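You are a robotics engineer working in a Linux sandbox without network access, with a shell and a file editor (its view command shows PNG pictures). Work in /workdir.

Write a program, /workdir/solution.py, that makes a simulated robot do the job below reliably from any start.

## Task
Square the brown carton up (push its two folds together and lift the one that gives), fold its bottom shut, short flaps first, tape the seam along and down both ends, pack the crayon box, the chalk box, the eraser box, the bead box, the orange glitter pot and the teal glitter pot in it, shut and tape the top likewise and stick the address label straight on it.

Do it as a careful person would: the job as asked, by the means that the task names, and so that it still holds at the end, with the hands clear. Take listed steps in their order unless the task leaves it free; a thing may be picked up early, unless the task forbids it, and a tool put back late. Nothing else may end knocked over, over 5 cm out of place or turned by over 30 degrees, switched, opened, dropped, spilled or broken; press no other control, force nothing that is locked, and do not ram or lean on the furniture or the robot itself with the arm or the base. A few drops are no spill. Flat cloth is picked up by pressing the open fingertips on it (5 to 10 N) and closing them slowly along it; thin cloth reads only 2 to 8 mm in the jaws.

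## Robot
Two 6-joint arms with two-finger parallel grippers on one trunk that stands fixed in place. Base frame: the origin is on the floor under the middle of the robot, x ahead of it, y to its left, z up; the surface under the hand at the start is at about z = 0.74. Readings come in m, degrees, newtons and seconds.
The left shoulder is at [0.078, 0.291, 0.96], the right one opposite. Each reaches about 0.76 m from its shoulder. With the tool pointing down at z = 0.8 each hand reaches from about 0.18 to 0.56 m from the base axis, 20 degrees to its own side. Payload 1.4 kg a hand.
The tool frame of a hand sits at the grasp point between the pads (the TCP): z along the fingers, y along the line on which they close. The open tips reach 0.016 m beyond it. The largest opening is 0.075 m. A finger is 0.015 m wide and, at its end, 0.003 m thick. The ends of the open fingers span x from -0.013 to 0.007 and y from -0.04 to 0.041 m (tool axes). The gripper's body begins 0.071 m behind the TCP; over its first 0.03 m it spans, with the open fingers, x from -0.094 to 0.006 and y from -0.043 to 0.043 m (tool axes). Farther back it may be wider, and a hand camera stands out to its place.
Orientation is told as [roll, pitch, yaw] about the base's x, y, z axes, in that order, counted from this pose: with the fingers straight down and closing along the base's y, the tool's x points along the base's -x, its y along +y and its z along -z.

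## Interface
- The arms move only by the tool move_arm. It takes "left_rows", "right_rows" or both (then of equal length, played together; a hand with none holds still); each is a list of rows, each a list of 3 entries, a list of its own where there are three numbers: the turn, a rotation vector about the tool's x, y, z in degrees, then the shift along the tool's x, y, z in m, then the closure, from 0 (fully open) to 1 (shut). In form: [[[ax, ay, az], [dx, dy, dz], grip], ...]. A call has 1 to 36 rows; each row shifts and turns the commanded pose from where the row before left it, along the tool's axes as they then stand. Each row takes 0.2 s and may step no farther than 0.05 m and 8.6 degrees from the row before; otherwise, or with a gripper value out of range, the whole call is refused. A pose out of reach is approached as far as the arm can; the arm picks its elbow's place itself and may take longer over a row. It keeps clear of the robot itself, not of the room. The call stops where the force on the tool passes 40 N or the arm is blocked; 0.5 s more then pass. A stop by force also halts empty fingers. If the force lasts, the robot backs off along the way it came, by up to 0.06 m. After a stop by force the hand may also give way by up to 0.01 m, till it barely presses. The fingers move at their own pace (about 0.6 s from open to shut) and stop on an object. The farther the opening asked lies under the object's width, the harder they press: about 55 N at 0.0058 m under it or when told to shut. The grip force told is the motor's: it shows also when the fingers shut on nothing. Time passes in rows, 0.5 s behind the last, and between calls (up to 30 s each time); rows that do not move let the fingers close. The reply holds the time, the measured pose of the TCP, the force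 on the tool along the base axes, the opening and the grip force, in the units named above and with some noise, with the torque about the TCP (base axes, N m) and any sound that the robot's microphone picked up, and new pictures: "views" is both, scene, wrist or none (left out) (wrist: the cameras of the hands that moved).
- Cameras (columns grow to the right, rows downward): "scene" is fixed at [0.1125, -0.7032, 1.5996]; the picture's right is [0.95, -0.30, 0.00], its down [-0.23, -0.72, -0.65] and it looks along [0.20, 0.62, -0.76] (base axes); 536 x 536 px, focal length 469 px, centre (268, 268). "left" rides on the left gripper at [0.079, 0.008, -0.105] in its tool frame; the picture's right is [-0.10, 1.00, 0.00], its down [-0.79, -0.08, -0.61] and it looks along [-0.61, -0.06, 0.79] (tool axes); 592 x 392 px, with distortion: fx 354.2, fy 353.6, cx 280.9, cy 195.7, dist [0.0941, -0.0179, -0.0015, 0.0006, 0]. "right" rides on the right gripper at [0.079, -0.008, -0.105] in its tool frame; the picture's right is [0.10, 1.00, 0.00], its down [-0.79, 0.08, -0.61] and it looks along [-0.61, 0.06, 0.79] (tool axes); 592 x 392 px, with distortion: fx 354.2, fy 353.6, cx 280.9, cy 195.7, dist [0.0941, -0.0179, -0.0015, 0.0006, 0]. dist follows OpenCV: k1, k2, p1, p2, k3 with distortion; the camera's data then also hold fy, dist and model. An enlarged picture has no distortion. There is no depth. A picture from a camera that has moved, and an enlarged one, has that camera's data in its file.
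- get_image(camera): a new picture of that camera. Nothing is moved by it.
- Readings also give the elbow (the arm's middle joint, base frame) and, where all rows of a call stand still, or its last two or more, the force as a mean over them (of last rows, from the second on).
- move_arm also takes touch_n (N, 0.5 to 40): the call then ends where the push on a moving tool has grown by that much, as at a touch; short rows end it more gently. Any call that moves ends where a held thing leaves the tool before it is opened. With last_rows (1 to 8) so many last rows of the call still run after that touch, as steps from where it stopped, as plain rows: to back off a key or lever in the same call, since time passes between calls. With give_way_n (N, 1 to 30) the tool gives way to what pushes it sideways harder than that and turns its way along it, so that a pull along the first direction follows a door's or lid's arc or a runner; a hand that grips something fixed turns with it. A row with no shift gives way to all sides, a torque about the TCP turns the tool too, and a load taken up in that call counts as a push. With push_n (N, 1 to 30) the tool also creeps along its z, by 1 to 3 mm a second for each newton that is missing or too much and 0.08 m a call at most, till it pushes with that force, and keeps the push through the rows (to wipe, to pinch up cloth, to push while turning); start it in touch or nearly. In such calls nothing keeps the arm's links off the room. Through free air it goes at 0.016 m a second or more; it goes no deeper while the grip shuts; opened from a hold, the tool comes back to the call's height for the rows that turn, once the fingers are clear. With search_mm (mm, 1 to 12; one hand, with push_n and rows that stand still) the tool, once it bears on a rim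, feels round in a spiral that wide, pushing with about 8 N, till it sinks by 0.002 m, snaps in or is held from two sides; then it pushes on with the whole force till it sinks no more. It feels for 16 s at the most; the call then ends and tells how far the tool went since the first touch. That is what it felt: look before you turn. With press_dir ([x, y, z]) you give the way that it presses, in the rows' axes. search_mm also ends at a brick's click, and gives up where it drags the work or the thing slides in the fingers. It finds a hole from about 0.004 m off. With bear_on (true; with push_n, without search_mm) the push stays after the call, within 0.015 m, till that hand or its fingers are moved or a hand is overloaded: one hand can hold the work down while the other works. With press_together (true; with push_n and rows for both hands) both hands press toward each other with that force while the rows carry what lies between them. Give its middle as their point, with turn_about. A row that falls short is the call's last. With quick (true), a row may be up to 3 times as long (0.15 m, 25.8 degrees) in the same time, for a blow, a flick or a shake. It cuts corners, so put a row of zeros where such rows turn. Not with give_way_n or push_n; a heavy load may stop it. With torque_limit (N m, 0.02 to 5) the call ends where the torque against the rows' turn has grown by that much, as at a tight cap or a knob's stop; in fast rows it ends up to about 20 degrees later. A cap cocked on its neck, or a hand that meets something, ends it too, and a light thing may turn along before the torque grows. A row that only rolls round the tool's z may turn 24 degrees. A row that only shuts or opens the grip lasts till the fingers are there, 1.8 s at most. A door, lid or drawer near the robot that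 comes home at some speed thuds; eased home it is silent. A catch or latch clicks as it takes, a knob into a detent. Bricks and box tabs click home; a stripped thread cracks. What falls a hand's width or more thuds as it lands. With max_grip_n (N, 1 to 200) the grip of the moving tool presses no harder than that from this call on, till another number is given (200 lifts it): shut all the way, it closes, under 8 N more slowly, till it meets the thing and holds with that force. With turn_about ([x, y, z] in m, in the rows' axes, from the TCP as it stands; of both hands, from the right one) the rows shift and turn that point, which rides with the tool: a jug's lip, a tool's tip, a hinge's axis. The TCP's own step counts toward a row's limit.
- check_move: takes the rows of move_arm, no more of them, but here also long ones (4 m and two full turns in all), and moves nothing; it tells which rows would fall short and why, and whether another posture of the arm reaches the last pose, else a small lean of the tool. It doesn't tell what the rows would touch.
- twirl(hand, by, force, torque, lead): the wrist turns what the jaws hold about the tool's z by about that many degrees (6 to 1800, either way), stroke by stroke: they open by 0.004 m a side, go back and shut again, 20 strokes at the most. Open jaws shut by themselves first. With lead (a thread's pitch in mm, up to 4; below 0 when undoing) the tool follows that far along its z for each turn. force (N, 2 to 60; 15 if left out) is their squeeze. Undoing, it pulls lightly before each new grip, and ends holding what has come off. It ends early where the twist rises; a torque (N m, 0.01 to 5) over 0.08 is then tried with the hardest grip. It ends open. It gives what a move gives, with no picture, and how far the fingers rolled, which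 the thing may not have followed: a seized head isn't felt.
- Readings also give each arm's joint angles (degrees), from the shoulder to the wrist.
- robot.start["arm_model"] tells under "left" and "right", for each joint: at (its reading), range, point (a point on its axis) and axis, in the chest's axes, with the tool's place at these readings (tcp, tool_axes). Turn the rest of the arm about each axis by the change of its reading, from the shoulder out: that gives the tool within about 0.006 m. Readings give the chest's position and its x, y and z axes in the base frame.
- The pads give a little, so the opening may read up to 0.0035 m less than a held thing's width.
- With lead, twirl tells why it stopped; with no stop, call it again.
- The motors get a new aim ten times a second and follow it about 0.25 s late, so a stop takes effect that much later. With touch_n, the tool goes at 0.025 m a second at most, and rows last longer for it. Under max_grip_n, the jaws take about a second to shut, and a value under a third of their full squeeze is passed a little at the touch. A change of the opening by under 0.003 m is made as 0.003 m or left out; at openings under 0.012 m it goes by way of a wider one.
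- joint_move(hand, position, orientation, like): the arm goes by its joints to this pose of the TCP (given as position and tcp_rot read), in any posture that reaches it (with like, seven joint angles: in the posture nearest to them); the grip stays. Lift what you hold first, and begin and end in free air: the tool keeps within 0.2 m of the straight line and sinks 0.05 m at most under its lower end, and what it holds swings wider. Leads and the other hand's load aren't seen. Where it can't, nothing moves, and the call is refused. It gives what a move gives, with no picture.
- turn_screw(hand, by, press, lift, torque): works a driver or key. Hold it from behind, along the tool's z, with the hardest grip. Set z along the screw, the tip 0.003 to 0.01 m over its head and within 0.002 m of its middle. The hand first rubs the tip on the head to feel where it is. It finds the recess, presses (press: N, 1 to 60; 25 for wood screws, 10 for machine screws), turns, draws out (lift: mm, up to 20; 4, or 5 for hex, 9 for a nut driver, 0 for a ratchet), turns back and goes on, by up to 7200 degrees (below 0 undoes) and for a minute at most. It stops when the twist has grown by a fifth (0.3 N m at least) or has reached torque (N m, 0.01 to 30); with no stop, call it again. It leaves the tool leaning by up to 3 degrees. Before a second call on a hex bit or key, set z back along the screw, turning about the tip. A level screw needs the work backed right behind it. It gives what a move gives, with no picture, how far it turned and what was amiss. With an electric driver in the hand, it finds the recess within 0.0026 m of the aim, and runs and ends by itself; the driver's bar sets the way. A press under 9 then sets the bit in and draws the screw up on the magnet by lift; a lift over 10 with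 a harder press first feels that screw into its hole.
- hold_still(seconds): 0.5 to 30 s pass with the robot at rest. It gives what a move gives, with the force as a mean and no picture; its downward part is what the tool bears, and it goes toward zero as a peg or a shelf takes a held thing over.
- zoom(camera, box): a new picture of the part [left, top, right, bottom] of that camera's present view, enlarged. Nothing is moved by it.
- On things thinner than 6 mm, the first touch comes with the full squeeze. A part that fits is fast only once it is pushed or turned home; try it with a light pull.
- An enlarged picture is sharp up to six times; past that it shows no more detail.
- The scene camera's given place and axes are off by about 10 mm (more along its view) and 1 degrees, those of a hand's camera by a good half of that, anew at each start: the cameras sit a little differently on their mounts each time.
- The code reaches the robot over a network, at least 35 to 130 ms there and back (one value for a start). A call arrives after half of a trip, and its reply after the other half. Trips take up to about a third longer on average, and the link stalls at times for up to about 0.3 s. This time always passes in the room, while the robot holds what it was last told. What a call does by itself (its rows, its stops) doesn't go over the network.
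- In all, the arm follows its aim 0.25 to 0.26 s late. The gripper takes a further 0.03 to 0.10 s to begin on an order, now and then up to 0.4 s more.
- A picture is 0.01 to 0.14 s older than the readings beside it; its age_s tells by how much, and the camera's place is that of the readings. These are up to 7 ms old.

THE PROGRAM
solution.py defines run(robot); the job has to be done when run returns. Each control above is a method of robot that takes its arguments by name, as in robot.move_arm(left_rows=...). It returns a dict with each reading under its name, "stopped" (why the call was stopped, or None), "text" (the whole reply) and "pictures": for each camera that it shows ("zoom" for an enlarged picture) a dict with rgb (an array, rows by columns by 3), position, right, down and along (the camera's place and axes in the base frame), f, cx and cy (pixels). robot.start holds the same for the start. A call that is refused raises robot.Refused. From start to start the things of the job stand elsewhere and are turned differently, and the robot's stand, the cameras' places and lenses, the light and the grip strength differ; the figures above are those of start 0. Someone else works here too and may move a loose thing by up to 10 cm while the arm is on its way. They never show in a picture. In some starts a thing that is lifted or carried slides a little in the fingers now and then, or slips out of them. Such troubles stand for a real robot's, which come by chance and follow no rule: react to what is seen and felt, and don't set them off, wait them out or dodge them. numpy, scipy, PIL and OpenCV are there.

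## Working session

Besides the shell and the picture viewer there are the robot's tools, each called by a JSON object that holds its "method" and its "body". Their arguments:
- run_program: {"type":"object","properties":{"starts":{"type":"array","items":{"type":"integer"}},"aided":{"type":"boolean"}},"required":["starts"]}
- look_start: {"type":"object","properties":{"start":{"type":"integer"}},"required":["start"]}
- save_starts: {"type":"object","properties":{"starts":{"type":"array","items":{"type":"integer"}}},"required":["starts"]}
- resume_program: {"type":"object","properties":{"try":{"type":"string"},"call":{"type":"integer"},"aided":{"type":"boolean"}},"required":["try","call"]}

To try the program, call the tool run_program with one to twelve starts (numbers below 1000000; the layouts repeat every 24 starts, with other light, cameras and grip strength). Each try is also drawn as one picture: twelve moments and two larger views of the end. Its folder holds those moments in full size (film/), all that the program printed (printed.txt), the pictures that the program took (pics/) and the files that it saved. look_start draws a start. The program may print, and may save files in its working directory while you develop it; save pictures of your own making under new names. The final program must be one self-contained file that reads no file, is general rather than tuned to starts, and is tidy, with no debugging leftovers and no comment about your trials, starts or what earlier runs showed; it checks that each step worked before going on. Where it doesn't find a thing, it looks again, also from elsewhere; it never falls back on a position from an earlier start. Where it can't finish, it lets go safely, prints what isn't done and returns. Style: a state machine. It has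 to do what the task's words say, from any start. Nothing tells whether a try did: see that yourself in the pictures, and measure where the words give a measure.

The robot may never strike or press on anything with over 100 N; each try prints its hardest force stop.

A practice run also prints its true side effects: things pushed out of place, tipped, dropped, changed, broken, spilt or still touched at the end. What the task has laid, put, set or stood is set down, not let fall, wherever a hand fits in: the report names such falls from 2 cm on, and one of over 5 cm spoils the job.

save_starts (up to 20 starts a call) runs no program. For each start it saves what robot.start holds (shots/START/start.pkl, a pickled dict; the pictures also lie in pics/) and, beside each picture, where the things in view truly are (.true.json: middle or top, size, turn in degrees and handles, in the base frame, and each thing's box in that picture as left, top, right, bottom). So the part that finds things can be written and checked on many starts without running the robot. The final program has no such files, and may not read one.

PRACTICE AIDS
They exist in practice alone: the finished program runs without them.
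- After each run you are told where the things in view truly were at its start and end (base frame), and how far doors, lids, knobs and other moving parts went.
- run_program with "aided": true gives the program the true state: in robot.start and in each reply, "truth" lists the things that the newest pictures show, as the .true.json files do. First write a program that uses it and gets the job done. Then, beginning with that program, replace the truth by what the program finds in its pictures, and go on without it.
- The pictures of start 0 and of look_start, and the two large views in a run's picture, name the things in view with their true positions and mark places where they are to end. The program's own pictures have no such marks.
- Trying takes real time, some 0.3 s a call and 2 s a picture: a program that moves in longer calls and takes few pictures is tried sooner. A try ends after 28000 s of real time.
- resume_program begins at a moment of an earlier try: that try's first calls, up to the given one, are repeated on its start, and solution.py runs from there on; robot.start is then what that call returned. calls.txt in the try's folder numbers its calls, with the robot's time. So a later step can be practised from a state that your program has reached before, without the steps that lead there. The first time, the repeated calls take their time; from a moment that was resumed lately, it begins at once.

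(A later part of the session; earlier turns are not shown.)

```bash
cd /workdir; cat src/h_job.py
```

```text
# ---------------------------------------------------------------- laying out the work

def work_spot(card, on_table):
    """The carton as it is to stand: in easy reach, well on the table and clear of the card."""
    def cost(carton):
        return abs(carton.pose.p[0] - .47) + 10 * (max(.13 - on_table(carton.pose.p), 0) + max(.04 - gap(carton.hull, [card]), 0))

    return min((standing(x, -.05 - .5 * max(x - .47, 0), -38) for x in np.arange(.43, .531, .005)), key=cost)


def work_zones(carton, beside=.14):
    """What must be free round the carton, for the hands and for the gun."""
    ground = level(*carton.pose.p[:2], TABLE, carton.pose.yaw)
    return [block(ground, (-.2, -.14, 0), (.15, beside, .06)), block(ground, (-.2, -.04, 0), (.22, .04, .06))]


def squaring_room(body, flat, work):
    squaring = Squaring(body, flat)
    return min(squaring.room, StandingUp(body, squaring.lying(65), work._replace(corner=65)).room)


def squaring_spot(body, flat, work):
    """The place nearest to the flat carton where it can be squared and stood up."""
    places = [level(x, y, TABLE, yaw) for x in (.43, .45, .47, .49) for y in (0, .04, .08, .12) for yaw in (-100, -90, -80)]
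    places = [place for place in places if gap(moved(FLAT, place), [body.things["card"]]) > .015]
    places.sort(key=lambda place: norm(place.p - flat.p) + .002 * abs(wrap(place.yaw - flat.yaw)))
    rooms = []
    for place in [flat] + places:
        rooms.append(squaring_room(body, place, work))
        if rooms[-1] > (8 if place is flat else 11):
            break
    log("  squaring rooms", ints(rooms))
    return ([flat] + places)[int(np.argmax(rooms))]


# ---------------------------------------------------------------- the job

ANY_CARD = block(BASE, (.6, -.45, .7), (1.2, .4, 1.04))
SQUARE, LABEL_ON, GUN_BACK = "square the carton up", "stick the label on", "put the tape gun back"
SHUT_END = {end: f"fold the {end} shut and tape it" for end in ("bottom", "top")}
PACK = {name: f"pack the {name}" for name in GOODS}


class Job:
    """The state machine. Each state does one step, checks it and names the next state.

    After trouble the hands let go and draw back, and the state begins again with a new look."""

    TRIES = {"make_room": 16, "place_flat": 10, "pack": 24, "true_up": 8, "centre": 8, "lean": 8, "fold": 8, "tape": 6}

    def __init__(self, robot):
        self.body = Body(robot)
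        self.eyes = Eyes(self.body)
        self.state, self.visits = "find_carton", Counter()
        self.todo = [SQUARE, SHUT_END["bottom"], *PACK.values(), SHUT_END["top"], LABEL_ON]
        self.flat = self.flat_goal = self.carton = self.work = None
        self.gun_home = self.gun_rest = self.gun_grip = self.in_hand = None

    def step(self):
        self.visits[self.state] += 1
        if self.visits[self.state] > self.TRIES.get(self.state, 4):
            raise Trouble(f"no progress in state {self.state}")
        try:
            self.state = getattr(self, self.state)()
        except (Trouble, self.body.robot.Refused) as trouble:
            print(f"{self.state}: {trouble}"); log("TROUBLE", self.state, trouble)
            self.let_go()

    def let_go(self):
        """Put down what is held, stop pressing, and draw the hands back."""
        body = self.body
        if "gun" not in body.things and self.gun_rest is not None and holds_gun(body):
            self.lay_gun(self.gun_rest)
        if self.in_hand and body.left.width > .02:
            self.put_aside()
        self.in_hand = None
        for hand, arm in body.arms.items():
            arm.carry()
            pinching = arm.grip == 1 and arm.width > .0012
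            body.move(**{hand: [FREE] + [closure(arm.width + .02)] * 3 * pinching}, max_grip_n=200)
        for hand in HANDS:
            body.leave(hand)
        body.park(*HANDS)

    def done(self, step):
        if step in self.todo:
            self.todo.remove(step)

    @property
    def end(self):
        """The end of the carton that is being shut."""
        return "bottom" if SHUT_END["bottom"] in self.todo else "top"

    def see_carton(self, **doubt):
        carton = self.eyes.carton(self.carton, **doubt) or self.eyes.carton(self.carton, **{**doubt, "spread": .05, "turn": 20})
        if carton is None:
            raise Trouble("the carton is not as expected")
        self.carton = carton
        return carton

    # -------------------------------------------------------------- getting ready

    def find_carton(self):
        body = self.body
        body.move(left=0.0, right=0.0)
        body.things["card"] = ANY_CARD
        self.flat = self.eyes.flat()
        self.eyes.seek("card")
        return "calibrate"

    def calibrate(self):
        body, sightings = self.body, {}
        for hand, arm in body.arms.items():
            sightings[hand] = []
            for pose in calibration_poses(body, hand, self.flat, 11):
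                body.travel(hand, pose)
                body.wait(.5)
                camera = body.picture(hand)
                edges = aligned_on_flat(camera, self.flat)
                if edges is not None:
                    sightings[hand].append(Sighting(arm.q - WIND_UP * arm.strain, camera, edges))
            body.park(hand)
        before, self.flat = self.flat, self.eyes.flat(self.flat)
        camera = body.look(self.flat.p, .28)
        edges = aligned_on_flat(camera, self.flat)
        if not near(before, self.flat, .005, 1.5) or edges is None or min(map(len, sightings.values())) < 6:
            return "calibrate"
        self.flat, misfits = calibrate(body, self.flat, sightings, [Sighting(None, camera, edges)]); log("calibrated", {h: len(s) for h, s in sightings.items()}, np.round(misfits, 1), self.flat.p, self.flat.yaw)
        return "survey"

    def survey(self):
        body, eyes = self.body, self.eyes
        eyes.table = None
        missing = eyes.seek("card", "gun", "feeder", *GOODS)
        if missing:
            raise Trouble("not to be seen: " + ", ".join(missing))
        self.work = work_spot(body.things["card"], eyes.on_table)
        self.flat = eyes.flat(self.flat)
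        self.flat_goal = squaring_spot(body, self.flat, self.work); log("  work", self.work.pose.p, "flat", self.flat.p, round(self.flat.yaw), "->", self.flat_goal.p, round(self.flat_goal.yaw))
        return "shift_gun"

    def zones(self, beside=.14):
        """What must be kept free for the steps to come."""
        zones = work_zones(self.work, beside)
        if SQUARE in self.todo:
            zones += [moved(FLAT, frame) for frame in sliding_way(self.flat, self.flat_goal, FLAT, self.body.things["card"])]
            zones.append(block(self.flat_goal, (-.225, -.09, 0), (.225, .09, .06)))
        return zones

    def fetch_gun(self, grip=None):
        """Take the gun up in this grip, or in the plain one that reaches it."""
        body, eyes = self.body, self.eyes
        for _ in range(4):
            gun = eyes.places["gun"] if "gun" in body.things else eyes.find("gun")
            chosen = grip or plain_grip(body, gun)
            over_gun(body, gun, chosen)
            if eyes.confirm("gun", "right") and take_gun(body, eyes.places["gun"], chosen):
                return chosen
            body.right.carry()
        raise Trouble("the tape gun could not be taken")

    def lay_gun(self, place):
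        lay_gun(self.body, place)
        self.eyes.note("gun", place)
        if not self.eyes.confirm("gun", "right"):
            raise Trouble("the tape gun does not lie where it was put")

    def shift_gun(self):
        """Lay the gun out of the way, and turned so that it can be taken for taping."""
        body, eyes = self.body, self.eyes
        self.gun_grip = self.fetch_gun()
        self.gun_rest = eyes.places["gun"]
        if self.gun_home is None:
            self.gun_home = eyes.places["gun"]
            self.todo.append(GUN_BACK)
        self.gun_rest = gun_rest(body, self.gun_grip, self.zones() + body.surroundings, eyes.on_table)
        self.lay_gun(self.gun_rest)
        body.park("right")
        return "make_room"

    def take(self, name, to_pack):
        """Take up one of the goods; tell whether the jaws hold it."""
        body, eyes = self.body, self.eyes
        grip, _ = best_grip(body, name, eyes.places[name], to_pack)
        over_good(body, name, eyes.places[name], grip)
        if not eyes.confirm(name, "left"):
            return False
        self.in_hand = name
        if not pick(body, name, eyes.places[name], grip):
            raise Trouble(f"the {name} is not held")
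        return True

    def put_aside(self):
        body, good = self.body, GOODS[self.in_hand]
        spots = grid((.27, .18), (.6, .56), .02, TABLE).reshape(-1, 3)
        gaps = np.min([distance_to(zone, spots) for zone in self.zones(.17)] + [self.eyes.on_table(spots)], 0)
        place = set_aside(body, self.in_hand, spots[gaps > good.size[0] / 2 + .025, :2])
        self.eyes.note(self.in_hand, place)
        self.in_hand = None

    def make_room(self):
        """Move the goods that lie in the way of the work."""
        for name in GOODS:
            if name not in self.body.things:
                self.eyes.find(name)
            if gap(self.body.things[name], self.zones(.17)) < .008:
                if self.take(name, False):
                    self.put_aside()
                return "make_room"
        self.body.park("left")
        return "place_flat"

    # -------------------------------------------------------------- opening the carton

    def place_flat(self):
        body = self.body
        self.flat = self.eyes.flat(self.flat)
        if near(self.flat, self.flat_goal, .01, 4) or squaring_room(body, self.flat, self.work) > 8:
            return "square"
        way = sliding_way(self.flat, self.flat_goal, FLAT, body.things["card"])
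        count = slide(body, way, FLAT, FLAT_CLAMPS, vec(5, 0, -2))
        if not count:
            raise Trouble("the flat carton cannot be slid into reach")
        self.flat = way[count - 1]
        body.things["carton"] = moved(FLAT, self.flat)
        body.park(*HANDS)
        return "place_flat"

    def square(self):
        body = self.body
        squaring = Squaring(body, self.flat)
        squaring.reach()
        if not near(self.eyes.flat(self.flat), self.flat, .006, 2):
            return "place_flat"
        if not squaring.pop(14 + 4 * self.visits["square"]):
            self.let_go()
            return "place_flat"
        squaring.open(); dbg("opened")
        self.carton = squaring.lying(62)
        return "stand_up"

    def stand_up(self):
        body = self.body
        lying = self.see_carton(spread=.02, shear=14)
        upright = self.work._replace(corner=lying.corner)
        standing_up = StandingUp(body, lying, upright); log("  stand", standing_up.option, round(standing_up.room))
        standing_up.reach()
        if not standing_up.pinch():
            raise Trouble("the flap is not between the jaws")
        standing_up.lift(); dbg("stood")
        self.carton = upright
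        return "true_up"

    def true_up(self):
        """Bring the tube to its spot and square it, with the far flap leaned in as a brace."""
        lean_far_flap(self.body, self.see_carton(spread=.02, turn=10, shear=12), self.work); dbg("trued")
        self.carton = self.work.folded([FAR], 25)
        return "crease"

    def crease(self):
        carton = self.see_carton(shear=10, bend=(6, 15, 6, 6))
        if carton.upper[FAR] < 10 or not near(carton.pose, self.work.pose, .025, 10):
            return "true_up"
        crease_far_flap(self.body, carton)
        self.carton = carton.folded([FAR], 60)
        self.done(SQUARE)
        return "fold"

    # -------------------------------------------------------------- shutting and taping an end

    def fold(self):
        body = self.body
        body.park("right")
        carton = self.see_carton(shear=6 * (self.end == "bottom"), bend=(10, 15, 10, 10))
        folding = Folding(body, carton._replace(corner=90.0))
        folding.short_flaps(body)
        folding.left_flap(body)
        folding.right_flap(body)
        self.carton = carton._replace(corner=90.0, upper=SHUT)
        if min(self.see_carton(bend=(0, 0, 15, 15)).upper) < 78:
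            raise Trouble("the flaps are not shut")
        return "tape"

    def tape(self):
        body, carton = self.body, self.carton._replace(upper=SHUT)
        self.fetch_gun(REVERSED)
        taping = Taping(body, carton)
        taping.begin(); dbg("begun")
        taping.hold_down(carton); dbg("held")
        taping.finish(); dbg("cut")
        self.lay_gun(self.gun_rest)
        body.move(left=[FREE, body.left.aimed.shifted(.04 * Z)])
        body.park(*HANDS)
        return "check_tape"

    def check_tape(self):
        carton = self.see_carton(bend=(0, 0, 15, 15)); tape_views(self, carton)
        if min(carton.upper) < 78:
            raise Trouble("the tape does not hold the flaps")
        end = self.end
        self.carton = carton._replace(upper=SHUT)
        self.done(SHUT_END[end])
        return "turn" if end == "bottom" else "label"

    def turn(self):
        turn_over(self.body, self.carton)
        self.carton = standing(*self.carton.pose.p[:2], self.carton.pose.yaw, lower=SHUT)
        self.see_carton(spread=.02, turn=8)
        return "centre"

    def slide_carton(self, goal):
        body, carton = self.body, self.carton
        shape = moved(carton.hull, carton.pose.inverse())
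        way = sliding_way(carton.pose, level(*goal.p[:2], carton.pose.p[2], goal.yaw), shape, body.things["card"])
        count = slide(body, way, shape, CARTON_CLAMPS, 4 * X)
        if not count:
            raise Trouble("the carton cannot be slid")
        self.carton = body.things["carton"] = carton._replace(pose=way[count - 1])
        self.see_carton()

    def centre(self):
        if not near(self.carton.pose, self.work.pose, .018, 7):
            self.slide_carton(self.work.pose)
            return "centre"
        return "pack" if set(PACK.values()) & set(self.todo) else "lean"

    def pack(self):
        body = self.body
        name = next(name for name, step in PACK.items() if step in self.todo)
        place = self.eyes.places[name] if name in body.things else self.eyes.find(name)
        to_pack = best_grip(body, name, place, True)[1] > 6
        if not self.take(name, to_pack):
            return "pack"
        if not to_pack:
            self.put_aside()
            return "pack"
        put_in(body, self.carton, name)
        self.in_hand = None
        self.done(PACK[name])
        self.see_carton(spread=.006, turn=3); inside_view(self)
        return "centre"

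    def lean(self):
        self.body.park("left")
        lean_far_flap(self.body, self.carton)
        self.carton = self.carton.folded([FAR], 25)
        return "fold"

    # -------------------------------------------------------------- the label, and clearing up

    def label(self):
        body, eyes = self.body, self.eyes
        body.travel("right", body.lookout("right", eyes.places["feeder"].shifted(.075 * Z).p, .25))
        if not eyes.confirm("feeder", "right"):
            return "label"
        labelling = Labelling(body, eyes.places["feeder"].shifted(.075 * Z), self.carton)
        labelling.take(); label_view(self, labelling, "taken")
        labelling.bring(); label_view(self, labelling, "laid")
        labelling.stick(); label_view(self, labelling, "stuck")
        labelling.smooth()
        body.park(*HANDS); label_view(self, labelling, "smoothed")
        self.done(LABEL_ON)
        return "return_gun"

    def return_gun(self):
        body, carton = self.body, self.see_carton(bend=(0,) * 4)

        def in_the_way(shift):
            hull = Block(carton.hull.pose.shifted(shift), carton.hull.half)
            room = min(1000 * gun_room(self.gun_home, [hull]), grip_rooms(body, [self.gun_home], [self.gun_grip], [hull])[0] + 4)
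            return room < (22 if shift.any() else 10) - 15 * (grip_rooms(body, [self.gun_home], [self.gun_grip])[0] < 18)

        shift = next(y * Y for y in np.arange(0, .3, .01) if y > .28 or not in_the_way(y * Y))
        if shift.any():
            self.slide_carton(carton.pose.shifted(shift))
            return "return_gun"
        self.fetch_gun(self.gun_grip)
        self.lay_gun(self.gun_home)
        body.park(*HANDS)
        self.done(GUN_BACK)
        return None
```

```bash
cd /workdir; cat src/b_arm.py src/f_carton.py; cat dev/e19.py; cat dev/sqlib.py; cat dev/sq2.py
```

```text
# ---------------------------------------------------------------- the arms

DOWN = np.diag([-1.0, 1.0, -1.0])
TIP = vec(-0.003, 0, 0.016)
WIDEST = 0.075
LIMITS = vec((-148, 173), (-88, 118), (2, 175), (-88, 88), (2, 178), (-118, 118))
FRICTION = vec(0.25, 1.05, 0.9, 1.05, 0.95, 0.9)
WIND_UP = 0.075
STIFFNESS = np.radians(vec(80, 80, 80, 10, 10, 10))

# An arm's errors: joint zeros, shift and tilt of its foot, sag of four joints under their load,
# shift and tilt of its camera. The usual values, and how far they may lie from them.
USUAL_ERRORS = vec(0, 0, .3, 1.2, .8, 0, .006, 0, 0, 0, -.8, 0, .06, .04, .45, .9, 0, 0, 0, 0, 0, 0)
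ERROR_SPREAD = vec(.3, .8, .6, 1.5, 1.5, 6, .006, .005, .005, .5, .6, .3, .06, .08, .2, .4,
                   .005, .005, .005, .45, .45, .45)

# Balls that cover the hand, in the tool's axes: x, y, z, radius.
FINGER_BALLS = vec((-.003, .002, .008, .008), (-.002, .004, -.008, .008), (-.017, .004, -.009, .008),
                   (-.005, .008, -.026, .011), (-.029, .007, -.028, .011), (-.008, .012, -.05, .014),
                   (-.042, .011, -.045, .013), (-.063, .011, -.055, .012), (-.082, .011, -.061, .011))
TIP_BALLS = [9, 10, 11, 18, 19, 20]
PALM_BALLS = vec(*[(x, y, -.086, .017) for x in (-.009, -.044, -.079) for y in (-.031, 0, .031)],
                 (-.044, 0, -.125, .036), (-.082, 0, -.118, .018), (.018, 0, -.122, .011),
                 (.046, 0, -.12, .011), (.082, 0, -.116, .021))


def chain(hand, q):
    """Tool places, tool axes, points along the links and joint loads for rows of joint angles."""
    s = SIDE[hand]
    q = np.atleast_2d(q)[:, :, None]
    out = cos(q[:, 0]) * X - s * sin(q[:, 0]) * Y
    across = np.cross(Z, out)

    def pitched(angle):
        return cos(angle) * out - sin(angle) * Z, sin(angle) * out + cos(angle) * Z

    shoulder = vec(.06, .3 * s, .96) + .02 * out
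    elbow = shoulder + .264 * pitched(q[:, 1])[1]
    ahead, above = pitched(q[:, 1] + q[:, 2] - 90)
    wrist = elbow + .245 * ahead + .06 * above
    link, up = pitched(q[:, 1] + q[:, 2] + q[:, 3] - 90)
    knuckle = wrist + .074 * link
    swing, roll = s * (q[:, 4] - 90), -s * q[:, 5]
    z = cos(swing) * link + sin(swing) * across
    side = cos(swing) * across - sin(swing) * link
    x = sin(roll) * side - cos(roll) * up
    p = knuckle + .1663 * z + .044 * x
    masses = [(1, 1.47, (shoulder + elbow) / 2), (2, .98, (elbow + wrist) / 2),
              (3, .47, .3 * wrist + .7 * knuckle), (4, 1.0, knuckle + .052 * z)]
    joints = [(1, shoulder, across), (2, elbow, across), (3, wrist, across), (4, knuckle, s * up)]
    loads = [sum((np.cross(middle - at, -9.81 * mass * Z) * axis).sum(1)
                 for link_number, mass, middle in masses if link_number >= number)
             for number, at, axis in joints]
    links = [shoulder, elbow, elbow + .06 * above, wrist, knuckle, knuckle + .055 * up]
    return p, np.stack([x, np.cross(z, x), z], -1), np.stack(links, 1), np.stack(loads, 1)


def joint_angles(hand, pose):
    """The joint angles (elbow up) of one or many tool poses; beyond reach the elbow leaves its range."""
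    s = SIDE[hand]
    x, z = pose.R[..., 0], pose.R[..., 2]
    knuckle = pose.p - .1663 * z - .044 * x - vec(.06, .3 * s, .96)
    out = unit(knuckle * vec(1, 1, 0))
    across = np.cross(Z, out)
    link = unit(z - dot(z, across)[..., None] * across)
    wrist = knuckle - .074 * link - .02 * out
    upper, fore = .264, np.hypot(.245, .06)
    span = (dot(wrist, wrist) - upper ** 2 - fore ** 2) / (2 * upper * fore)
    bend = np.degrees(np.arccos(np.clip(span, -1, 1)))
    q2 = angle_of(wrist[..., 2], dot(wrist, out)) - angle_of(upper + fore * cos(bend), fore * sin(bend))
    q3 = bend + angle_of(.245, .06) - 100 * np.maximum(span - 1, 0)
    q4 = wrap(angle_of(dot(link, out), -link[..., 2]) - q2 - q3 + 90)
    q5 = 90 + s * angle_of(dot(z, link), dot(z, across))
    under = np.cross(across, link)
    q6 = -s * angle_of(dot(under, x), dot(np.cross(under, x), z))
    return np.stack([-s * angle_of(out[..., 0], out[..., 1]), q2, q3, q4, q5, q6], -1)


def levers(hand, q, point):
    """Joint torques (rows) for a newton along each base axis (columns) at a point of the tool."""
    p, R, _, _ = chain(hand, q + .01 * np.vstack([np.zeros(6), np.eye(6)]))
    places = p + R @ point
    return (places[1:] - places[0]) / np.radians(.01)


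def room_in_joints(q):
    """Degrees left to the nearest joint stop, to a straight elbow or to a locked wrist."""
    q = np.asarray(q)
    stops = np.minimum(q - LIMITS[:, 0], LIMITS[:, 1] - q).min(-1)
    return np.minimum(stops, np.minimum((q[..., 2] - 24) / 2, 78 - np.abs(q[..., 4] - 90)))


def foot_error(hand, errors):
    foot, tilt = vec(.06, .3 * SIDE[hand], .919), from_rotvec(errors[9:12])
    return Pose(foot - tilt @ foot + errors[6:9], tilt)


def joint_errors(hand, q, errors):
    return errors[:6] + np.pad(errors[12:16] * chain(hand, q)[3], ((0, 0), (1, 1)))


def true_chain(hand, q, errors):
    """Where the tool and the links really are at these motor angles."""
    p, R, links, _ = chain(hand, q + joint_errors(hand, q, errors))
    foot = foot_error(hand, errors)
    return foot @ p, foot.R @ R, foot @ links


def read_pose(reply, hand):
    turn = Rotation.from_euler("xyz", reply[hand + "_tcp_rot"], degrees=True).as_matrix()
    return Pose(np.array(reply[hand + "_position"], float), turn @ DOWN)


def pointing(toward, tilt, roll=0.0):
    """Tool axes: straight down, then tilted so that the fingers point toward a heading, then rolled."""
    return rot(Z, toward) @ rot(Y, -tilt) @ DOWN @ rot(Z, roll)


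def tip_at(point, R):
    """The tool pose that puts the middle between the fingertips at a point."""
    return Pose(np.asarray(point, float) - R @ TIP, R)


def drawn_back(pose, distance):
    return pose.shifted(-distance * pose.R[:, 2])


def closure(width):
    return float(np.clip(1 - width / WIDEST, 0, 1))


class Arm:
    """One arm: its calibration, its last readings and what it was last told."""

    def __init__(self, hand, reply):
        self.hand = hand
        self.errors = USUAL_ERRORS.copy()
        self.sent = read_pose(reply, hand)
        self.q = self.aim = joint_angles(hand, self.sent)
        self.lead = self.bias = np.zeros(6)
        self.force = np.zeros(3)
        self.carry()
        self.width = reply[hand + "_gripper_width"]
        self.grip = closure(self.width)
        picture = reply["pictures"][hand]
        self.mount = self.sent.inverse() @ Camera(picture).pose

    def read(self, reply):
        self.q = joint_angles(self.hand, read_pose(reply, self.hand))
        self.width = reply[self.hand + "_gripper_width"]

    def carry(self, held=None, balls=np.zeros((0, 4)), weight=0.0, weight_at=np.zeros(3)):
        """Note what the hand holds: its frame in the tool's axes, balls that cover it and its weight."""
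        frame = BASE if held is None else held
        self.held, self.load = held, np.c_[frame @ balls[:, :3], balls[:, 3]]
        self.weight, self.weight_at, self.presses_at = weight, frame @ weight_at, TIP

    def pose_at(self, q):
        p, R, _ = true_chain(self.hand, q, self.errors)
        return Pose(p[0], R[0])

    @property
    def strain(self):
        """How far each motor is behind its command."""
        return self.aim + self.lead + self.bias - self.q

    def bias_for(self, q, force):
        """How far beyond these angles the soft motors must be sent to bear the load and press."""
        if not self.weight and not force.any():
            return np.zeros(6)
        return (levers(self.hand, q, self.presses_at) @ force
                + levers(self.hand, q, self.weight_at)[:, 2] * self.weight) / STIFFNESS

    def force_for(self, deflection):
        """The force at the pressing point that best explains so much give in the motors."""
        per_newton = levers(self.hand, self.q, self.presses_at) / STIFFNESS[:, None]
        return np.linalg.lstsq(per_newton / FRICTION[:, None], deflection / FRICTION, rcond=None)[0]

    @property
    def felt(self):
        """The force with which the hand presses."""
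        return self.force_for(self.strain - self.bias_for(self.q, np.zeros(3)))

    @property
    def wanting(self):
        """The further force that would bring the hand to its aim."""
        return self.force_for(self.aim - self.q + WIND_UP * self.strain)

    @property
    def pose(self):
        return self.pose_at(self.q - WIND_UP * self.strain)

    @property
    def aimed(self):
        return self.pose_at(self.aim)

    @property
    def tip(self):
        return self.pose @ TIP

    def angles(self, pose):
        """The motor angles that really bring the tool to a pose, or to each of a stack of poses."""
        foot = foot_error(self.hand, self.errors).inverse()
        q = joint_angles(self.hand, Pose(foot @ pose.p, foot.R @ pose.R))
        return q - joint_errors(self.hand, q.reshape(-1, 6), self.errors).reshape(q.shape)

    def room(self, *poses):
        return float(room_in_joints(self.angles(stack(poses))).min())

    def balls(self, q, width=None):
        """Middles (rows by balls by 3) and radii of balls that cover the arm and its load."""
        p, R, links = true_chain(self.hand, q, self.errors)
        finger = FINGER_BALLS + vec(0, (self.width if width is None else width) / 2, 0, 0)
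        tool = np.vstack([finger, finger * vec(1, -1, 1, 1), PALM_BALLS, self.load])
        spots = [(0, 1, .5, .05), (0, 1, .8, .05), (1, 2, .3, .06), (2, 3, .25, .04), (2, 3, .5, .04),
                 (2, 3, .75, .04), (2, 3, 1, .045), (3, 4, 1, .038), (4, 5, 1, .04)]
        along = np.stack([links[:, a] + part * (links[:, b] - links[:, a]) for a, b, part, _ in spots], 1)
        middles = np.concatenate([along, p[:, None] + np.einsum("nij,kj->nki", R, tool[:, :3])], 1)
        return middles, np.r_[[spot[3] for spot in spots], tool[:, 3]]



# ---------------------------------------------------------------- the opened carton

LONG, SHORT, FLAP, SKIN = .2135, .1535, .075, .0018
NEAR, FAR, RIGHT, LEFT = range(4)
HINGE_HEIGHT = (.0425, .0425, .0465, .0465)
HALF_WIDTH = (SHORT / 2, SHORT / 2, LONG / 2, LONG / 2)
SLIT = .0035


class Carton(namedtuple("Carton", "pose corner upper lower")):
    """The carton about its middle: x along the long walls, z toward the flaps being worked on.

    `corner` is the angle between its walls. `upper` and `lower` hold the angles of the flaps at the
    two ends (0 open, 90 shut), named as they stand for taping: the short ones NEAR and FAR, then
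    the long ones RIGHT and LEFT."""

    def hinge(self, side, end=1):
        """A flap's hinge: x points into the carton, z along the open flap."""
        across = SHORT / 2 * vec(cos(self.corner), sin(self.corner), 0)
        place, yaw = [(-LONG / 2 * X, self.corner - 90), (LONG / 2 * X, self.corner + 90),
                      (-across, 90), (across, -90)][side]
        turn = rot(Z, yaw) if end > 0 else rot(Z, yaw) @ rot(X, 180)
        return self.pose @ Pose(place + end * HINGE_HEIGHT[side] * Z, turn)

    def flap_frame(self, side, end=1, angle=None):
        angle = (self.upper if end > 0 else self.lower)[side] if angle is None else angle
        return self.hinge(side, end) @ Pose(np.zeros(3), rot(Y, angle))

    def flap(self, side, end=1, angle=None):
        half = HALF_WIDTH[side] - SLIT
        return block(self.flap_frame(side, end, angle), (-SKIN, -half, 0), (SKIN, half, FLAP))

    def flaps_up(self, but):
        """The upper flaps that still stand, but for one."""
        return [self.flap(side) for side in range(4) if side != but and self.upper[side] < 80]

    def wall(self, side):
        half = HALF_WIDTH[side]
        return block(self.hinge(side), (-SKIN, -half, -2 * HINGE_HEIGHT[side]), (SKIN, half, 0))

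    @property
    def walls(self):
        return [self.wall(side) for side in range(4)]

    @property
    def panels(self):
        return self.walls + [self.flap(side, end) for end in (1, -1) for side in range(4)]

    @property
    def hull(self):
        """The smallest box along its own axes that holds it."""
        points = self.pose.local(np.vstack([corners_of(panel) for panel in self.panels]))
        return block(self.pose, points.min(0), points.max(0))

    def on_flap(self, side, angle, radius=.055, along=0.0):
        """Where a fingertip is when it bears on the outside of an upper flap."""
        return self.flap_frame(side, 1, angle) @ vec(-.004, along, radius)

    def folded(self, sides, angle):
        return self._replace(upper=tuple(angle if side in sides else was for side, was in enumerate(self.upper)))


OPEN, SHUT = (0.0,) * 4, (90.0,) * 4


def standing(x, y, yaw, corner=90.0, upper=OPEN, lower=OPEN):
    """The carton standing on its lower flaps, open or shut."""
    height = HINGE_HEIGHT[LEFT] + (FLAP if lower == OPEN else SKIN)
    return Carton(level(x, y, TABLE + height, yaw), corner, upper, lower)
def experiment(job, body, state):
    F=job.flat; U=F.R[:,0]
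    def L(u,z,lean=8): return tip_at(F@vec(u,0,z),F.R@rot(Z,90)@rot(X,-lean)@DOWN)
    def Rr(u,z,lean=30): return tip_at(F@vec(u,0,z),F.R@rot(Z,90)@rot(X,lean)@DOWN)
    def gap(): return norm(body.left.tip-body.right.tip)
    body.move((L(-.184,.004),18*U),(Rr(.183,.002),-18*U)); arms('18 gap %.3f'%gap())
    body.move(right=Rr(.178,.04),speed=.03); arms('gap %.3f'%gap()); snap('pop',F.p+.05*Z,.3)
    body.move(right=Rr(.172,.065),speed=.03); arms('gap %.3f'%gap()); snap('pop',F.p+.05*Z,.3)
    A=lambda th: -.184+.065*min(th-15,75)/75
    def both(th,f): return (L(A(th),.004,8+37*min(th-15,95)/95),f*U),(Rr(A(th)+.217+.15*cos(th),.145*sin(th),np.interp(th,[0,90,150],[30,40,0])),-f*U)
    for th,f in [(35,10),(45,6),(60,4),(75,3),(90,2),(108,2)]:
        body.move(*both(th,f),speed=.06); arms('%d gap %.3f'%(th,gap()))
    snap(th,F.p+.05*Z,.3); checkpoint('sq')
    a=A(90)+.004
    def C(th,off=.003,r=.135): return Rr(a+.21+r*cos(th)+off*sin(th),r*sin(th)-off*cos(th),np.interp(th,[0,90,150],[30,40,0]))
    body.move([(L(a-.03,.02,45),0*U),L(a-.12,.06,45),L(a-.17,.15,30)],(C(112),0*U)); snap('alone',F.p+.05*Z,.3)
    for top in (130,150,165):
        body.move(right=[C(th) for th in range(115,top+1,5)],speed=.08); arms(top,['right']); snap(top,F.p+.05*Z,.3)
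        for back in (110,95,80):
            body.move(right=[C(th) for th in range(top-5,back-1,-5)],speed=.08); snap('back%d'%back,F.p+.05*Z,.3); top=back
            if SPY.truth['brown carton left wall']['now']>back+6: return
def square(job, body):
    F=job.flat; U=F.R[:,0]; w=.03
    def L(u,z,lean=8): return tip_at(F@vec(u,0,z),F.R@rot(Z,90)@rot(X,-lean)@DOWN)
    def Rr(u,z,lean=30): return tip_at(F@vec(u,0,z),F.R@rot(Z,90)@rot(X,lean)@DOWN)
    def cradle(a,th):
        lean=np.interp(th,[30,90,140],[30,45,25]); cu,cz=a+.2135+.15*cos(th),.15*sin(th)+.004
        back=w/2*(1+sin(lean)**2)/cos(lean) if th<90-lean else w*sin(lean)*cos(th)/sin(th)+w/2*cos(lean)
        return Rr(cu-back,cz-w/2*sin(lean),lean)
    body.travel('left',L(-.2,.12),1); body.travel('right',Rr(.18,.12),1-w/WIDEST)
    body.move(L(-.192,.015),Rr(.178,.022)); body.settle('left','right')
    body.move(L(-.192,.003),Rr(.178,.010),speed=.04)
    body.move(L(-.184,.003),Rr(.160,.010),speed=.03); arms('at')
    body.move((L(-.184,.004),17*U),-17*U); arms('17')
    body.move(right=Rr(.156,.055),speed=.03); arms(); snap('pop',F.p+.05*Z,.3)
    for th,f in [(30,13),(45,6),(60,4),(75,3),(88,2)]:
        a=-.18+.065*(th-15)/75
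        body.move((L(a-.004,.004,8+27*(th-15)/75),f*U),(cradle(a,th),-f*U),speed=.04); arms(th); snap(th,F.p+.05*Z,.3)
    body.move(right=-2*U-7*Z); arms('press')
    body.move(left=[(L(a-.03,.03,30),0*U),L(a-.07,.12,20)]); body.park('left'); snap('alone',F.p+.05*Z,.3)
    return cradle,a,U
LONG, SHORT = .2135, .1535
def square(job, body, snapit=True):
    F=job.flat; U=F.R[:,0]
    def finger(u,z,lean): return tip_at(F@vec(u,0,z),F.R@rot(Z,90)@rot(X,lean)@DOWN)
    def gap(): return norm(body.left.tip-body.right.tip)
    body.travel('left',finger(-.2,.12,-8),1); body.travel('right',finger(.2,.12,30),1)
    body.move(finger(-.192,.015,-8),finger(.197,.015,30)); body.settle('left','right')
    body.move([finger(-.192,.002,-8),finger(-.184,.003,-8)],[finger(.197,.002,30),finger(.183,.002,30)],speed=.04)
    body.move([18*U,18*U,18*U],[-18*U,finger(.178,.04,30),finger(.172,.06,30)],speed=.035); arms('gap %.3f'%gap())
    A=lambda th: -.184+.065*min(th-15,75)/75
    def C(th): return finger(A(th)+.004+LONG+.153*cos(th)+.002*sin(th),.002+.153*sin(th),np.interp(th,[0,90,135],[30,40,35]))
    steps=[(35,10),(45,6),(60,4),(75,3),(90,2),(105,2)]
    body.move([(finger(A(th),.004,-8-37*(th-15)/90),f*U) for th,f in steps],[(C(th),-f*U-3*Z*(th>70)) for th,f in steps],speed=.07); arms('105')
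    a=A(90)
    body.move([(finger(a-.03,.02,-45),0*U),finger(a-.07,.07,-30),finger(a-.10,.15,-15)],-3.5*Z)
    body.move(right=[C(th) for th in (115,125,134)],speed=.08); arms('135',['right']); snap('135',F.p+.08*Z,.33)
    E=C(134); body.move(right=[(E.shifted(.01*U+.03*Z),0*U),E.shifted(.06*U+.075*Z),E.shifted(.16*U+.09*Z)],speed=.1)
    return F@level(a+.004+LONG/2,0,.0787,0)
def pinch(K,bend,skew,side,u=0):
    d=cos(bend)*Y-sin(bend)*Z
    return K@Pose(-.048*d+u*X,axes(cos(skew)*d+sin(skew)*X,y=side*np.cross(X,d)))
def lift_path(K,E,bend,lean,ks):
    out=[]
    for k in ks:
        tilt=np.interp(k,[0,.7,1],[0,85,90]); yaw=wrap(heading(E.R[:,0])-K.yaw)*np.interp(k,[0,.3,.9],[0,0,1])
        p=K.p+np.interp(k,[0,.15,.9],[0,0,1])*(E.p-K.p); p[2]=np.interp(k,[0,.15,.35,.5,.7,.9,1],[K.p[2],.95,.985,.985,.955,.93,E.p[2]])
        out.append((Pose(p,rot(Z,yaw)@K.R@rot(X,-tilt)),np.interp(k,[0,.3,1],[bend,10,lean])))
    return out
def plan_pinch(body,hand,T,th,E,u=0):
    K=T@Pose(vec(.0768*cos(th),-.0465,.0768*sin(th)),np.eye(3)); EK=E@Pose(vec(.0768*cos(th),.0768*sin(th),.1678),rot(X,-90))
    opts=[(b,sk,sd,ln) for b in (15,25,35,45) for sk in range(-45,46,15) for sd in (1,-1) for ln in (-15,0,15)]
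    ks=[0,.15,.35,.5,.7,.9,1]
    e=body.easiest(hand,[[pinch(K,b,sk,sd,u).shifted(-.06*K.R[:,1])]+[pinch(Q,bb,sk,sd,u) for Q,bb in lift_path(K,EK,b,ln,ks)] for b,sk,sd,ln in opts])
    score=np.minimum(e,10)*3-np.array([.5*b-.2*ln for b,sk,sd,ln in opts]); k=score.argmax()
    return K,EK,opts[k],e[k]
```

```bash
cd /workdir; cat > dev/y3.py <<'EOF'
def experiment(job, body):
    S=Squaring(body,job.flat); S.reach()
    left, right = (lambda *key, hand=hand: S.finger(hand, *key) for hand in HANDS)
    log('pitch',S.pitch)
    def ang():
        body.look(S.flat.p,.28); return SPY.truth['brown carton left wall']['now']
    def st():
        F=S.flat; return ' '.join('%s(%.0f,%.1f) f%s'%(h[0],*(1000*F.local(a.tip))[[0,2]],ints((F.R.T@a.felt)[[0,2]])) for h,a in body.arms.items())+' gap %.1f'%(1000*norm(body.left.tip-body.right.tip))
    for la,za,lc,zc,f in [(-35,0,30,8,18),(-35,0,30,10,18),(-35,0,30,6,18),(-35,0,5,3,18),(-35,0,15,3,18),(-8,3,30,8,18),(-35,0,30,8,10),(-35,0,-10,3,25),(-22,0,30,8,18)]:
        along=S.flat.R[:,0]; za/=1000; zc/=1000; dn=-2*Z*(za==0)
        body.move(left(-.195, .015, la), right(.195, zc+.012, lc)); body.settle("left", "right")
        body.move(left(-.195, .001+za, la), right(.190, zc, lc), speed=.04); body.settle("right",within=0)
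        body.move([dn,left(-.184, .001+za, la)], right(.183, zc, lc), speed=.04)
        log('--',la,za,lc,zc,f,'| at',st())
        body.move([f*along+dn]*2,[-f*along]*2); log('   press',st(),ang())
        body.move(right=right(.181,.03,lc),speed=.035); log('   lift',st(),ang())
        body.move([dn,(left(-.195,.001+za,la),FREE),left(-.195,.015,la)],[(right(.183,zc+.005,lc),FREE),right(.195,zc+.005,lc),right(.195,zc+.012,lc)],speed=.05)
        S.flat=job.flat=job.eyes.flat(S.flat)
EOF
dev/b.sh dev/y3.py runs/091_start14/ck_0107_square.pkl
```

```text
resume: runs/091_start14/ck_0107_square.pkl
```

```bash
cd /workdir; cat src/g7_see.py
```

```text
# ---------------------------------------------------------------- finding things
#
# A thing is found by painting its outline over a picture and moving it until it covers its own colours.

def tint(own, otherwise=0.3):
    """Evidence for a thing in each pixel: 1 for its own colour, -1 for the table's."""
    return lambda rgb: np.where(own(rgb), 1, np.where(is_table(rgb), -1, otherwise)).astype(np.float32)


def hued(hues, saturations, values=(45, 999)):
    return lambda rgb: coloured(rgb, hues, saturations, values)


def is_bright_green(rgb):
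    return coloured(rgb, (105, 160), (.28, 1)) & (rgb[..., 1] - (rgb[..., 0] + rgb[..., 2]) / 2 > 41)


def is_white(rgb):
    return coloured(rgb, (0, 360), (0, .2), (135, 999)) & ~is_table(rgb)


def drum(x, y, radius, low, high):
    return np.array([vec(x + radius * cos(a), y + radius * sin(a), z) for a in range(0, 360, 20) for z in (low, high)])


def brick(low, high, frame=BASE):
    return corners_of(block(frame, low, high))


# A look has layers, each a tint and the convex parts that have it, and the ways that the thing may be turned.
Look = namedtuple("Look", "layers yaws")
COLOURS = {"crayon box": hued((41, 70), (.38, 1)), "chalk box": is_bright_green,
           "eraser box": hued((250, 285), (.25, 1)), "bead box": hued((318, 352), (.14, .6)),
           "orange glitter pot": hued((14, 35), (.57, 1), (150, 999)), "teal glitter pot": hued((174, 196), (.42, 1))}
CARD_FACE = Pose(np.zeros(3), rot(Y, 25))
LOOKS = {name: Look([(tint(COLOURS[name]), [drum(0, 0, good.size[0] / 2, 0, good.size[2]) if is_round(good) else rim(good)])],
                    [0] if is_round(good) else range(0, 180, 10)) for name, good in GOODS.items()}
LOOKS["gun"] = Look([(tint(hued((348, 372), (.42, 1)), -.6),
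                      [drum(.032, .009, .034, .052, .056), brick((-.153, -.028, .013), (-.028, -.006, .045))])], range(0, 360, 8))
LOOKS["feeder"] = Look([(tint(hued((190, 260), (.08, .6), (10, 130)), 0), [brick((-.031, -.058, 0), (.083, .058, .072))]),
                        (tint(is_white, -.6), [brick((*-LABEL / 2, .075), (*LABEL / 2, .075))])], range(0, 360, 10))
LOOKS["card"] = Look([(tint(is_white, .5), [brick((0, -.21, 0), (.003, .21, .297), CARD_FACE)])], range(-40, 41, 10))
BOARD = tint(hued((14, 50), (.24, .9), (25, 999)), -.1)

Fit = namedtuple("Fit", "found own contrast seen")
UNSEEN = Fit(None, 0.0, 0.0, 0.0)


class View:
    """A picture redrawn round a point, as evidence for the layers of a look."""

    SIZE = 200

    def __init__(self, camera, middle, radius, tints):
        away = middle - camera.pose.p
        self.pose = Pose(camera.pose.p, axes(away, x=camera.pose.R[:, 0]))
        self.f = self.SIZE / 2 * np.sqrt(max(dot(away, away) / radius ** 2 - 1, .7))
        across = (np.arange(self.SIZE) - (self.SIZE - 1) / 2) / self.f
        spots = self.pose @ np.stack(np.broadcast_arrays(across, across[:, None], 1.0), -1)
        self.rgb, self.seen = camera.colours(spots)
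        self.evidence = [test(self.rgb) * self.seen for test in tints]

    def project(self, points):
        local = self.pose.local(points)
        return local[..., :2] * (self.f / np.maximum(local[..., 2:], .02)) + (self.SIZE - 1) / 2

    def masks(self, layers):
        picture = np.zeros((self.SIZE, self.SIZE), np.uint8)
        for number, parts in enumerate(layers, 1):
            for part in parts:
                cv2.fillConvexPoly(picture, cv2.convexHull((16 * self.project(part) + .5).astype(np.int32)), number, shift=4)
        return [(picture == number + 1).view(np.uint8) for number in range(len(layers))]

    def score(self, layers):
        return sum(cv2.mean(evidence, mask)[0] * cv2.countNonZero(mask)
                   for evidence, mask in zip(self.evidence, self.masks(layers)))

    def evidence_round(self, layers):
        """For the last layer: the evidence within its outline and round it, and how much of it is seen."""
        mask = self.masks(layers)[-1]
        ring = cv2.dilate(mask, np.ones((17, 17), np.uint8)) > cv2.dilate(mask, np.ones((5, 5), np.uint8))
        within = self.evidence[-1][(mask > 0) & self.seen]
        return within, self.evidence[-1][ring & self.seen], len(within) / max(mask.sum(), 1)


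def judged(views, found, layers):
    within, ring, seen = zip(*(view.evidence_round(layers) for view in views))
    within, ring = np.concatenate(within), np.concatenate(ring)
    if min(len(within), len(ring)) < 20:
        return UNSEEN
    return Fit(found, (within == 1).mean(), within.mean() - ring.mean(), sum(seen))


def search(score, spread, rounds=20):
    """The numbers with the highest score, sought at random in a cloud that narrows round the best ones."""
    random, size = np.random.default_rng(0), 12 + 4 * len(spread)
    weights = np.log(size // 4 + .5) - np.log(np.arange(1, size // 4 + 1))
    weights /= weights.sum()
    best, cloud = np.zeros(len(spread)), np.diag(np.square(spread) + 1e-14)
    for _ in range(rounds):
        steps = random.normal(size=(size, len(spread))) @ np.linalg.cholesky(cloud).T
        good = steps[np.argsort([-score(best + step) for step in steps])[:len(weights)]]
        best, cloud = best + weights @ good, .5 * cloud + .5 * good.T @ (good * weights[:, None])
    return best


def layers_at(look, place):
    return [[place @ part for part in parts] for _, parts in look.layers]


def views_of(cameras, points, margin, tints):
    middle = (points.min(0) + points.max(0)) / 2
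    return [View(camera, middle, np.linalg.norm(points - middle, axis=1).max() + margin, tints) for camera in cameras]


def locate(cameras, look, place, spread=.01, turns=(0,)):
    """Where a thing lies that is near a place, turned from it by about one of these angles."""
    anchor = place @ look.layers[0][1][0].mean(0)
    starts = [place.turned(rot(Z, turn), anchor) for turn in turns]
    points = np.vstack([part for start in starts for parts in layers_at(look, start) for part in parts])
    views = views_of(cameras, points, .01 + 2 * spread, [test for test, _ in look.layers])

    def score(place):
        return sum(view.score(layers_at(look, place)) for view in views)

    def varied(x):
        return start.turned(rot(Z, x[2]), anchor).shifted(vec(x[0], x[1], 0))

    start = max(starts, key=score)
    found = varied(search(lambda x: score(varied(x)), (spread, spread, 8.0 * (len(look.yaws) > 1))))
    return judged(views, found, layers_at(look, found))


def spot(camera, look):
    """The likeliest place of a thing anywhere in a picture."""
    test, (part, *_) = look.layers[0]
    anchor, step = part.mean(0), .002
    size = np.sqrt(part[:, :2].var(0).mean())
    points = grid((.1, -.75), (1.05, .75), step, TABLE + (part[:, 2].max() + anchor[2]) / 2)
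    colours, seen = camera.colours(points)
    own = cv2.resize(((test(colours) == 1) & seen).astype(np.float32), None, fx=.5, fy=.5, interpolation=cv2.INTER_AREA)
    points = points[:2 * own.shape[0]:2, :2 * own.shape[1]:2]
    density = cv2.GaussianBlur(own, (0, 0), .35 * size / step) - cv2.GaussianBlur(own, (0, 0), size / step)
    fits = []
    for _ in range(3):
        at = points[np.unravel_index(density.argmax(), density.shape)]
        density[np.linalg.norm(points - at, axis=-1) < 2 * size] = 0
        fit = locate([camera], look, level(*(at - anchor)[:2], TABLE, 0), size / 3, look.yaws)
        fits.append(fit if fit is UNSEEN else locate([camera], look, fit.found, size / 6, (0, 90)[:1 + (len(look.yaws) == 18)]))
    return max(fits, key=lambda fit: fit.own * fit.contrast * min(fit.seen / .4, 1))


def table_top(camera):
    """The corners of what a picture shows of the table."""
    points = grid((.1, -.9), (1.3, .9), .005, TABLE)
    colours, seen = camera.colours(points)
    pieces, _ = ndimage.label(ndimage.binary_opening(is_table(colours) & seen, iterations=3))
    sizes = np.bincount(pieces.ravel())
    green = points[(pieces > 0) & (sizes[pieces] > 400)][:, :2]
    return cv2.convexHull(green.astype(np.float32))[:, 0]


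def grounded(carton):
    return carton._replace(pose=carton.pose.shifted((TABLE - panel_corners(carton)[..., 2].min()) * Z))


def panel_corners(carton):
    return np.array([corners_of(panel) for panel in carton.panels])


def open_edges(carton, eye):
    """Points on the edges of the upper flaps and on the corners of the walls, their directions, and which show."""
    panels = carton.panels
    frames, halves = stack([panel.pose for panel in panels]), np.array([panel.half for panel in panels])
    along = np.linspace(-.85, .85, 6)
    spots = vec(*[(0, t, 1) for t in np.linspace(-.9, .9, 14)], *[(0, s, t) for s in (1, -1) for t in along])
    points = frames.p[:8, None] + np.einsum("nij,nkj->nki", frames.R[:8], spots * halves[:8, None])
    directions = np.where(spots[:, 2:] == 1, frames.R[:8, None, :, 1], frames.R[:8, None, :, 2])
    points, directions = points.reshape(-1, 3), directions.reshape(-1, 3)
    start, end = (np.einsum("nji,nkj->nki", frames.R, p - frames.p[:, None]) for p in (points, eye[None]))
    part = start[..., :1] / (start[..., :1] - end[..., :1] + 1e-9)
    crossed = (np.abs(start + part * (end - start))[..., 1:] < halves[:, None, 1:]).all(-1)
    return points, directions, ~(crossed & (np.abs(start[..., 0]) > .005) & (part[..., 0] > 0)).any(0)


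def locate_carton(cameras, carton, spread=.012, turn=6.0, shear=0.0, bend=(6.0,) * 4):
    """The carton as it stands or lies, from a guess and how far its place, corner and upper flaps may be off."""
    views = views_of(cameras, panel_corners(carton).reshape(-1, 3), .015 + 2 * spread, [BOARD])
    slopes = [np.dstack(np.gradient(cv2.GaussianBlur(np.log(view.rgb.sum(-1) + 30), (0, 0), .9))[::-1]) * view.seen[..., None]
              for view in views]
    spreads = vec(spread, spread, turn, shear, *bend)

    def varied(x):
        pose = carton.pose.turned(rot(Z, x[2]), carton.pose.p).shifted(vec(x[0], x[1], 0))
        return grounded(Carton(pose, carton.corner + x[3], tuple(np.clip(carton.upper + x[4:], -40, 100)), carton.lower))

    def score(x, sharp=0.0):
        guess = varied(x)
        total = sum(view.score([panel_corners(guess)]) for view in views) - 6 * np.sum((x / (spreads + 1e-6)) ** 2)
        for view, slope in zip(views, slopes) if sharp else ():
            points, directions, shown = open_edges(guess, view.pose.p)
            pixels = view.project(points)
            across = unit(view.project(points + .01 * directions) - pixels)[:, ::-1] * vec(-1, 1)
            there = cv2.remap(slope, pixels[None].astype(np.float32), None, cv2.INTER_LINEAR)[0]
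            total += sharp * np.minimum(np.abs(dot(there, across)) / .06, 1) @ shown
        return total

    x = search(score, spreads, 16)
    for side in np.argsort(bend)[::-1]:
        x = max((x + step * np.eye(8)[4 + side] for step in np.arange(-2.5, 2.51, .125) * bend[side]), key=lambda x: score(x, 6))
    x = x + search(lambda step: score(x + step, 6), np.minimum(spreads, vec(.002, .002, 1, 1.5, 3, 3, 3, 3)), 12)
    return judged(views, varied(x), [panel_corners(varied(x))])


def is_sure(fit, seen=.5):
    return fit.own > .15 and fit.contrast > .8 and fit.seen > seen


def outline_of(name, place):
    """The block that the arms keep away from."""
    if name in GOODS:
        return solid(GOODS[name], place)
    return {"gun": block(place, (-.155, -.065, 0), (.155, .065, .06)), "feeder": feeder_under(place.shifted(.075 * Z)),
            "card": block(place @ CARD_FACE, (0, -.21, 0), (.15, .21, .3))}[name]


class Eyes:
    """Knows where the things lie, and looks for them again when asked."""

    LOOKOUTS = (("left", .45, .35), ("right", .45, -.35), ("left", .6, .15), ("right", .6, -.1), ("left", .35, .1))

    def __init__(self, body):
        self.body, self.places, self.table = body, {}, None

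    def on_table(self, points):
        """How far points lie within the table's edges."""
        return inside(self.table, points)

    def note(self, name, place):
        self.places[name], self.body.things[name] = place, outline_of(name, place)
        return place

    def beside_carton(self, name, camera):
        """The picture, with what the carton may hide of one of the goods marked as unseen."""
        carton = self.body.things.get("carton")
        if name in GOODS and isinstance(carton, Carton):
            camera = camera.placed(camera.pose)
            camera.clear = camera.clear.copy()
            points = panel_corners(carton).reshape(-1, 3)
            if camera.pose.local(points)[:, 2].min() > .03:
                cv2.fillConvexPoly(camera.clear, cv2.convexHull(camera.project(points).astype(np.int32)), 0)
        return camera

    def overviews(self):
        """Pictures of the table: from the scene camera, and then from hands that are free to look round."""
        body = self.body
        body.park(*body.idle)
        camera = body.overview()
        if self.table is None:
            self.table = table_top(camera)
        yield camera.confine(self.table)
        for hand, x, y in self.LOOKOUTS:
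            if hand in body.idle:
                camera = body.view(hand, vec(x, y, TABLE), .4)
                body.park(hand)
                yield camera.confine(self.table)

    def seek(self, *names):
        """Look for things all over the table; give the names of those that were not found."""
        missing = list(names)
        for camera in self.overviews():
            for name in list(missing):
                fit = spot(self.beside_carton(name, camera), LOOKS[name]); seen(name, fit, [camera])
                if is_sure(fit, .4):
                    self.note(name, fit.found)
                    missing.remove(name)
            if not missing:
                break
        return missing

    def find(self, name):
        if self.seek(name):
            raise Trouble(f"the {name} is not to be seen")
        return self.places[name]

    def confirm(self, name, hand):
        """Whether a hand's camera, or else the scene camera, shows the thing about where it was; notes just where."""
        was, cameras = self.places[name], [self.body.picture(hand)]
        if name in GOODS:
            cameras.append(self.beside_carton(name, self.body.look(was.p, .12)))
        fit = locate(cameras, LOOKS[name], was, .006); seen(name, fit, cameras)
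        if is_sure(fit, .2):
            return near(self.note(name, fit.found), was, .012, 8)
        self.find(name)
        return False

    def flat(self, guess=None):
        """The frame of the flat carton: near a guess, or anywhere on the table."""
        body = self.body
        flat = guess and flat_from_edges([body.look(guess.p, .28)], guess)
        for camera in () if flat else self.overviews():
            flat = spot_flat(camera)
            close = flat and (body.look(flat.p, .28) if near(camera.pose, body.scene.pose, .1, 10) else camera)
            flat = flat and facing_of_flat(close, flat)
            flat = flat and (flat_from_edges([close], flat) or flat)
            if flat:
                break
        if not flat:
            raise Trouble("the flat carton is not to be seen")
        body.things["carton"] = moved(FLAT, flat); seen("flat", flat, [])
        return flat

    def carton(self, guess, **doubt):
        """The carton as it is now, from a guess; None if it is not like that."""
        body = self.body
        points = panel_corners(guess).reshape(-1, 3)
        body.things["carton"] = guess
        body.unblock(points)
        cameras = [body.look(points.mean(0), .26)]
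        for hand in [None] + body.idle[::-1]:
            if hand:
                cameras.append(body.view(hand, guess.pose.p, .38))
            fit = locate_carton(cameras, guess, **doubt); seen("carton", fit, cameras, guess, doubt)
            if fit.own > .6 and fit.contrast > 1.2 and fit.seen > .55:
                body.things["carton"] = fit.found
                return fit.found
        return None
```

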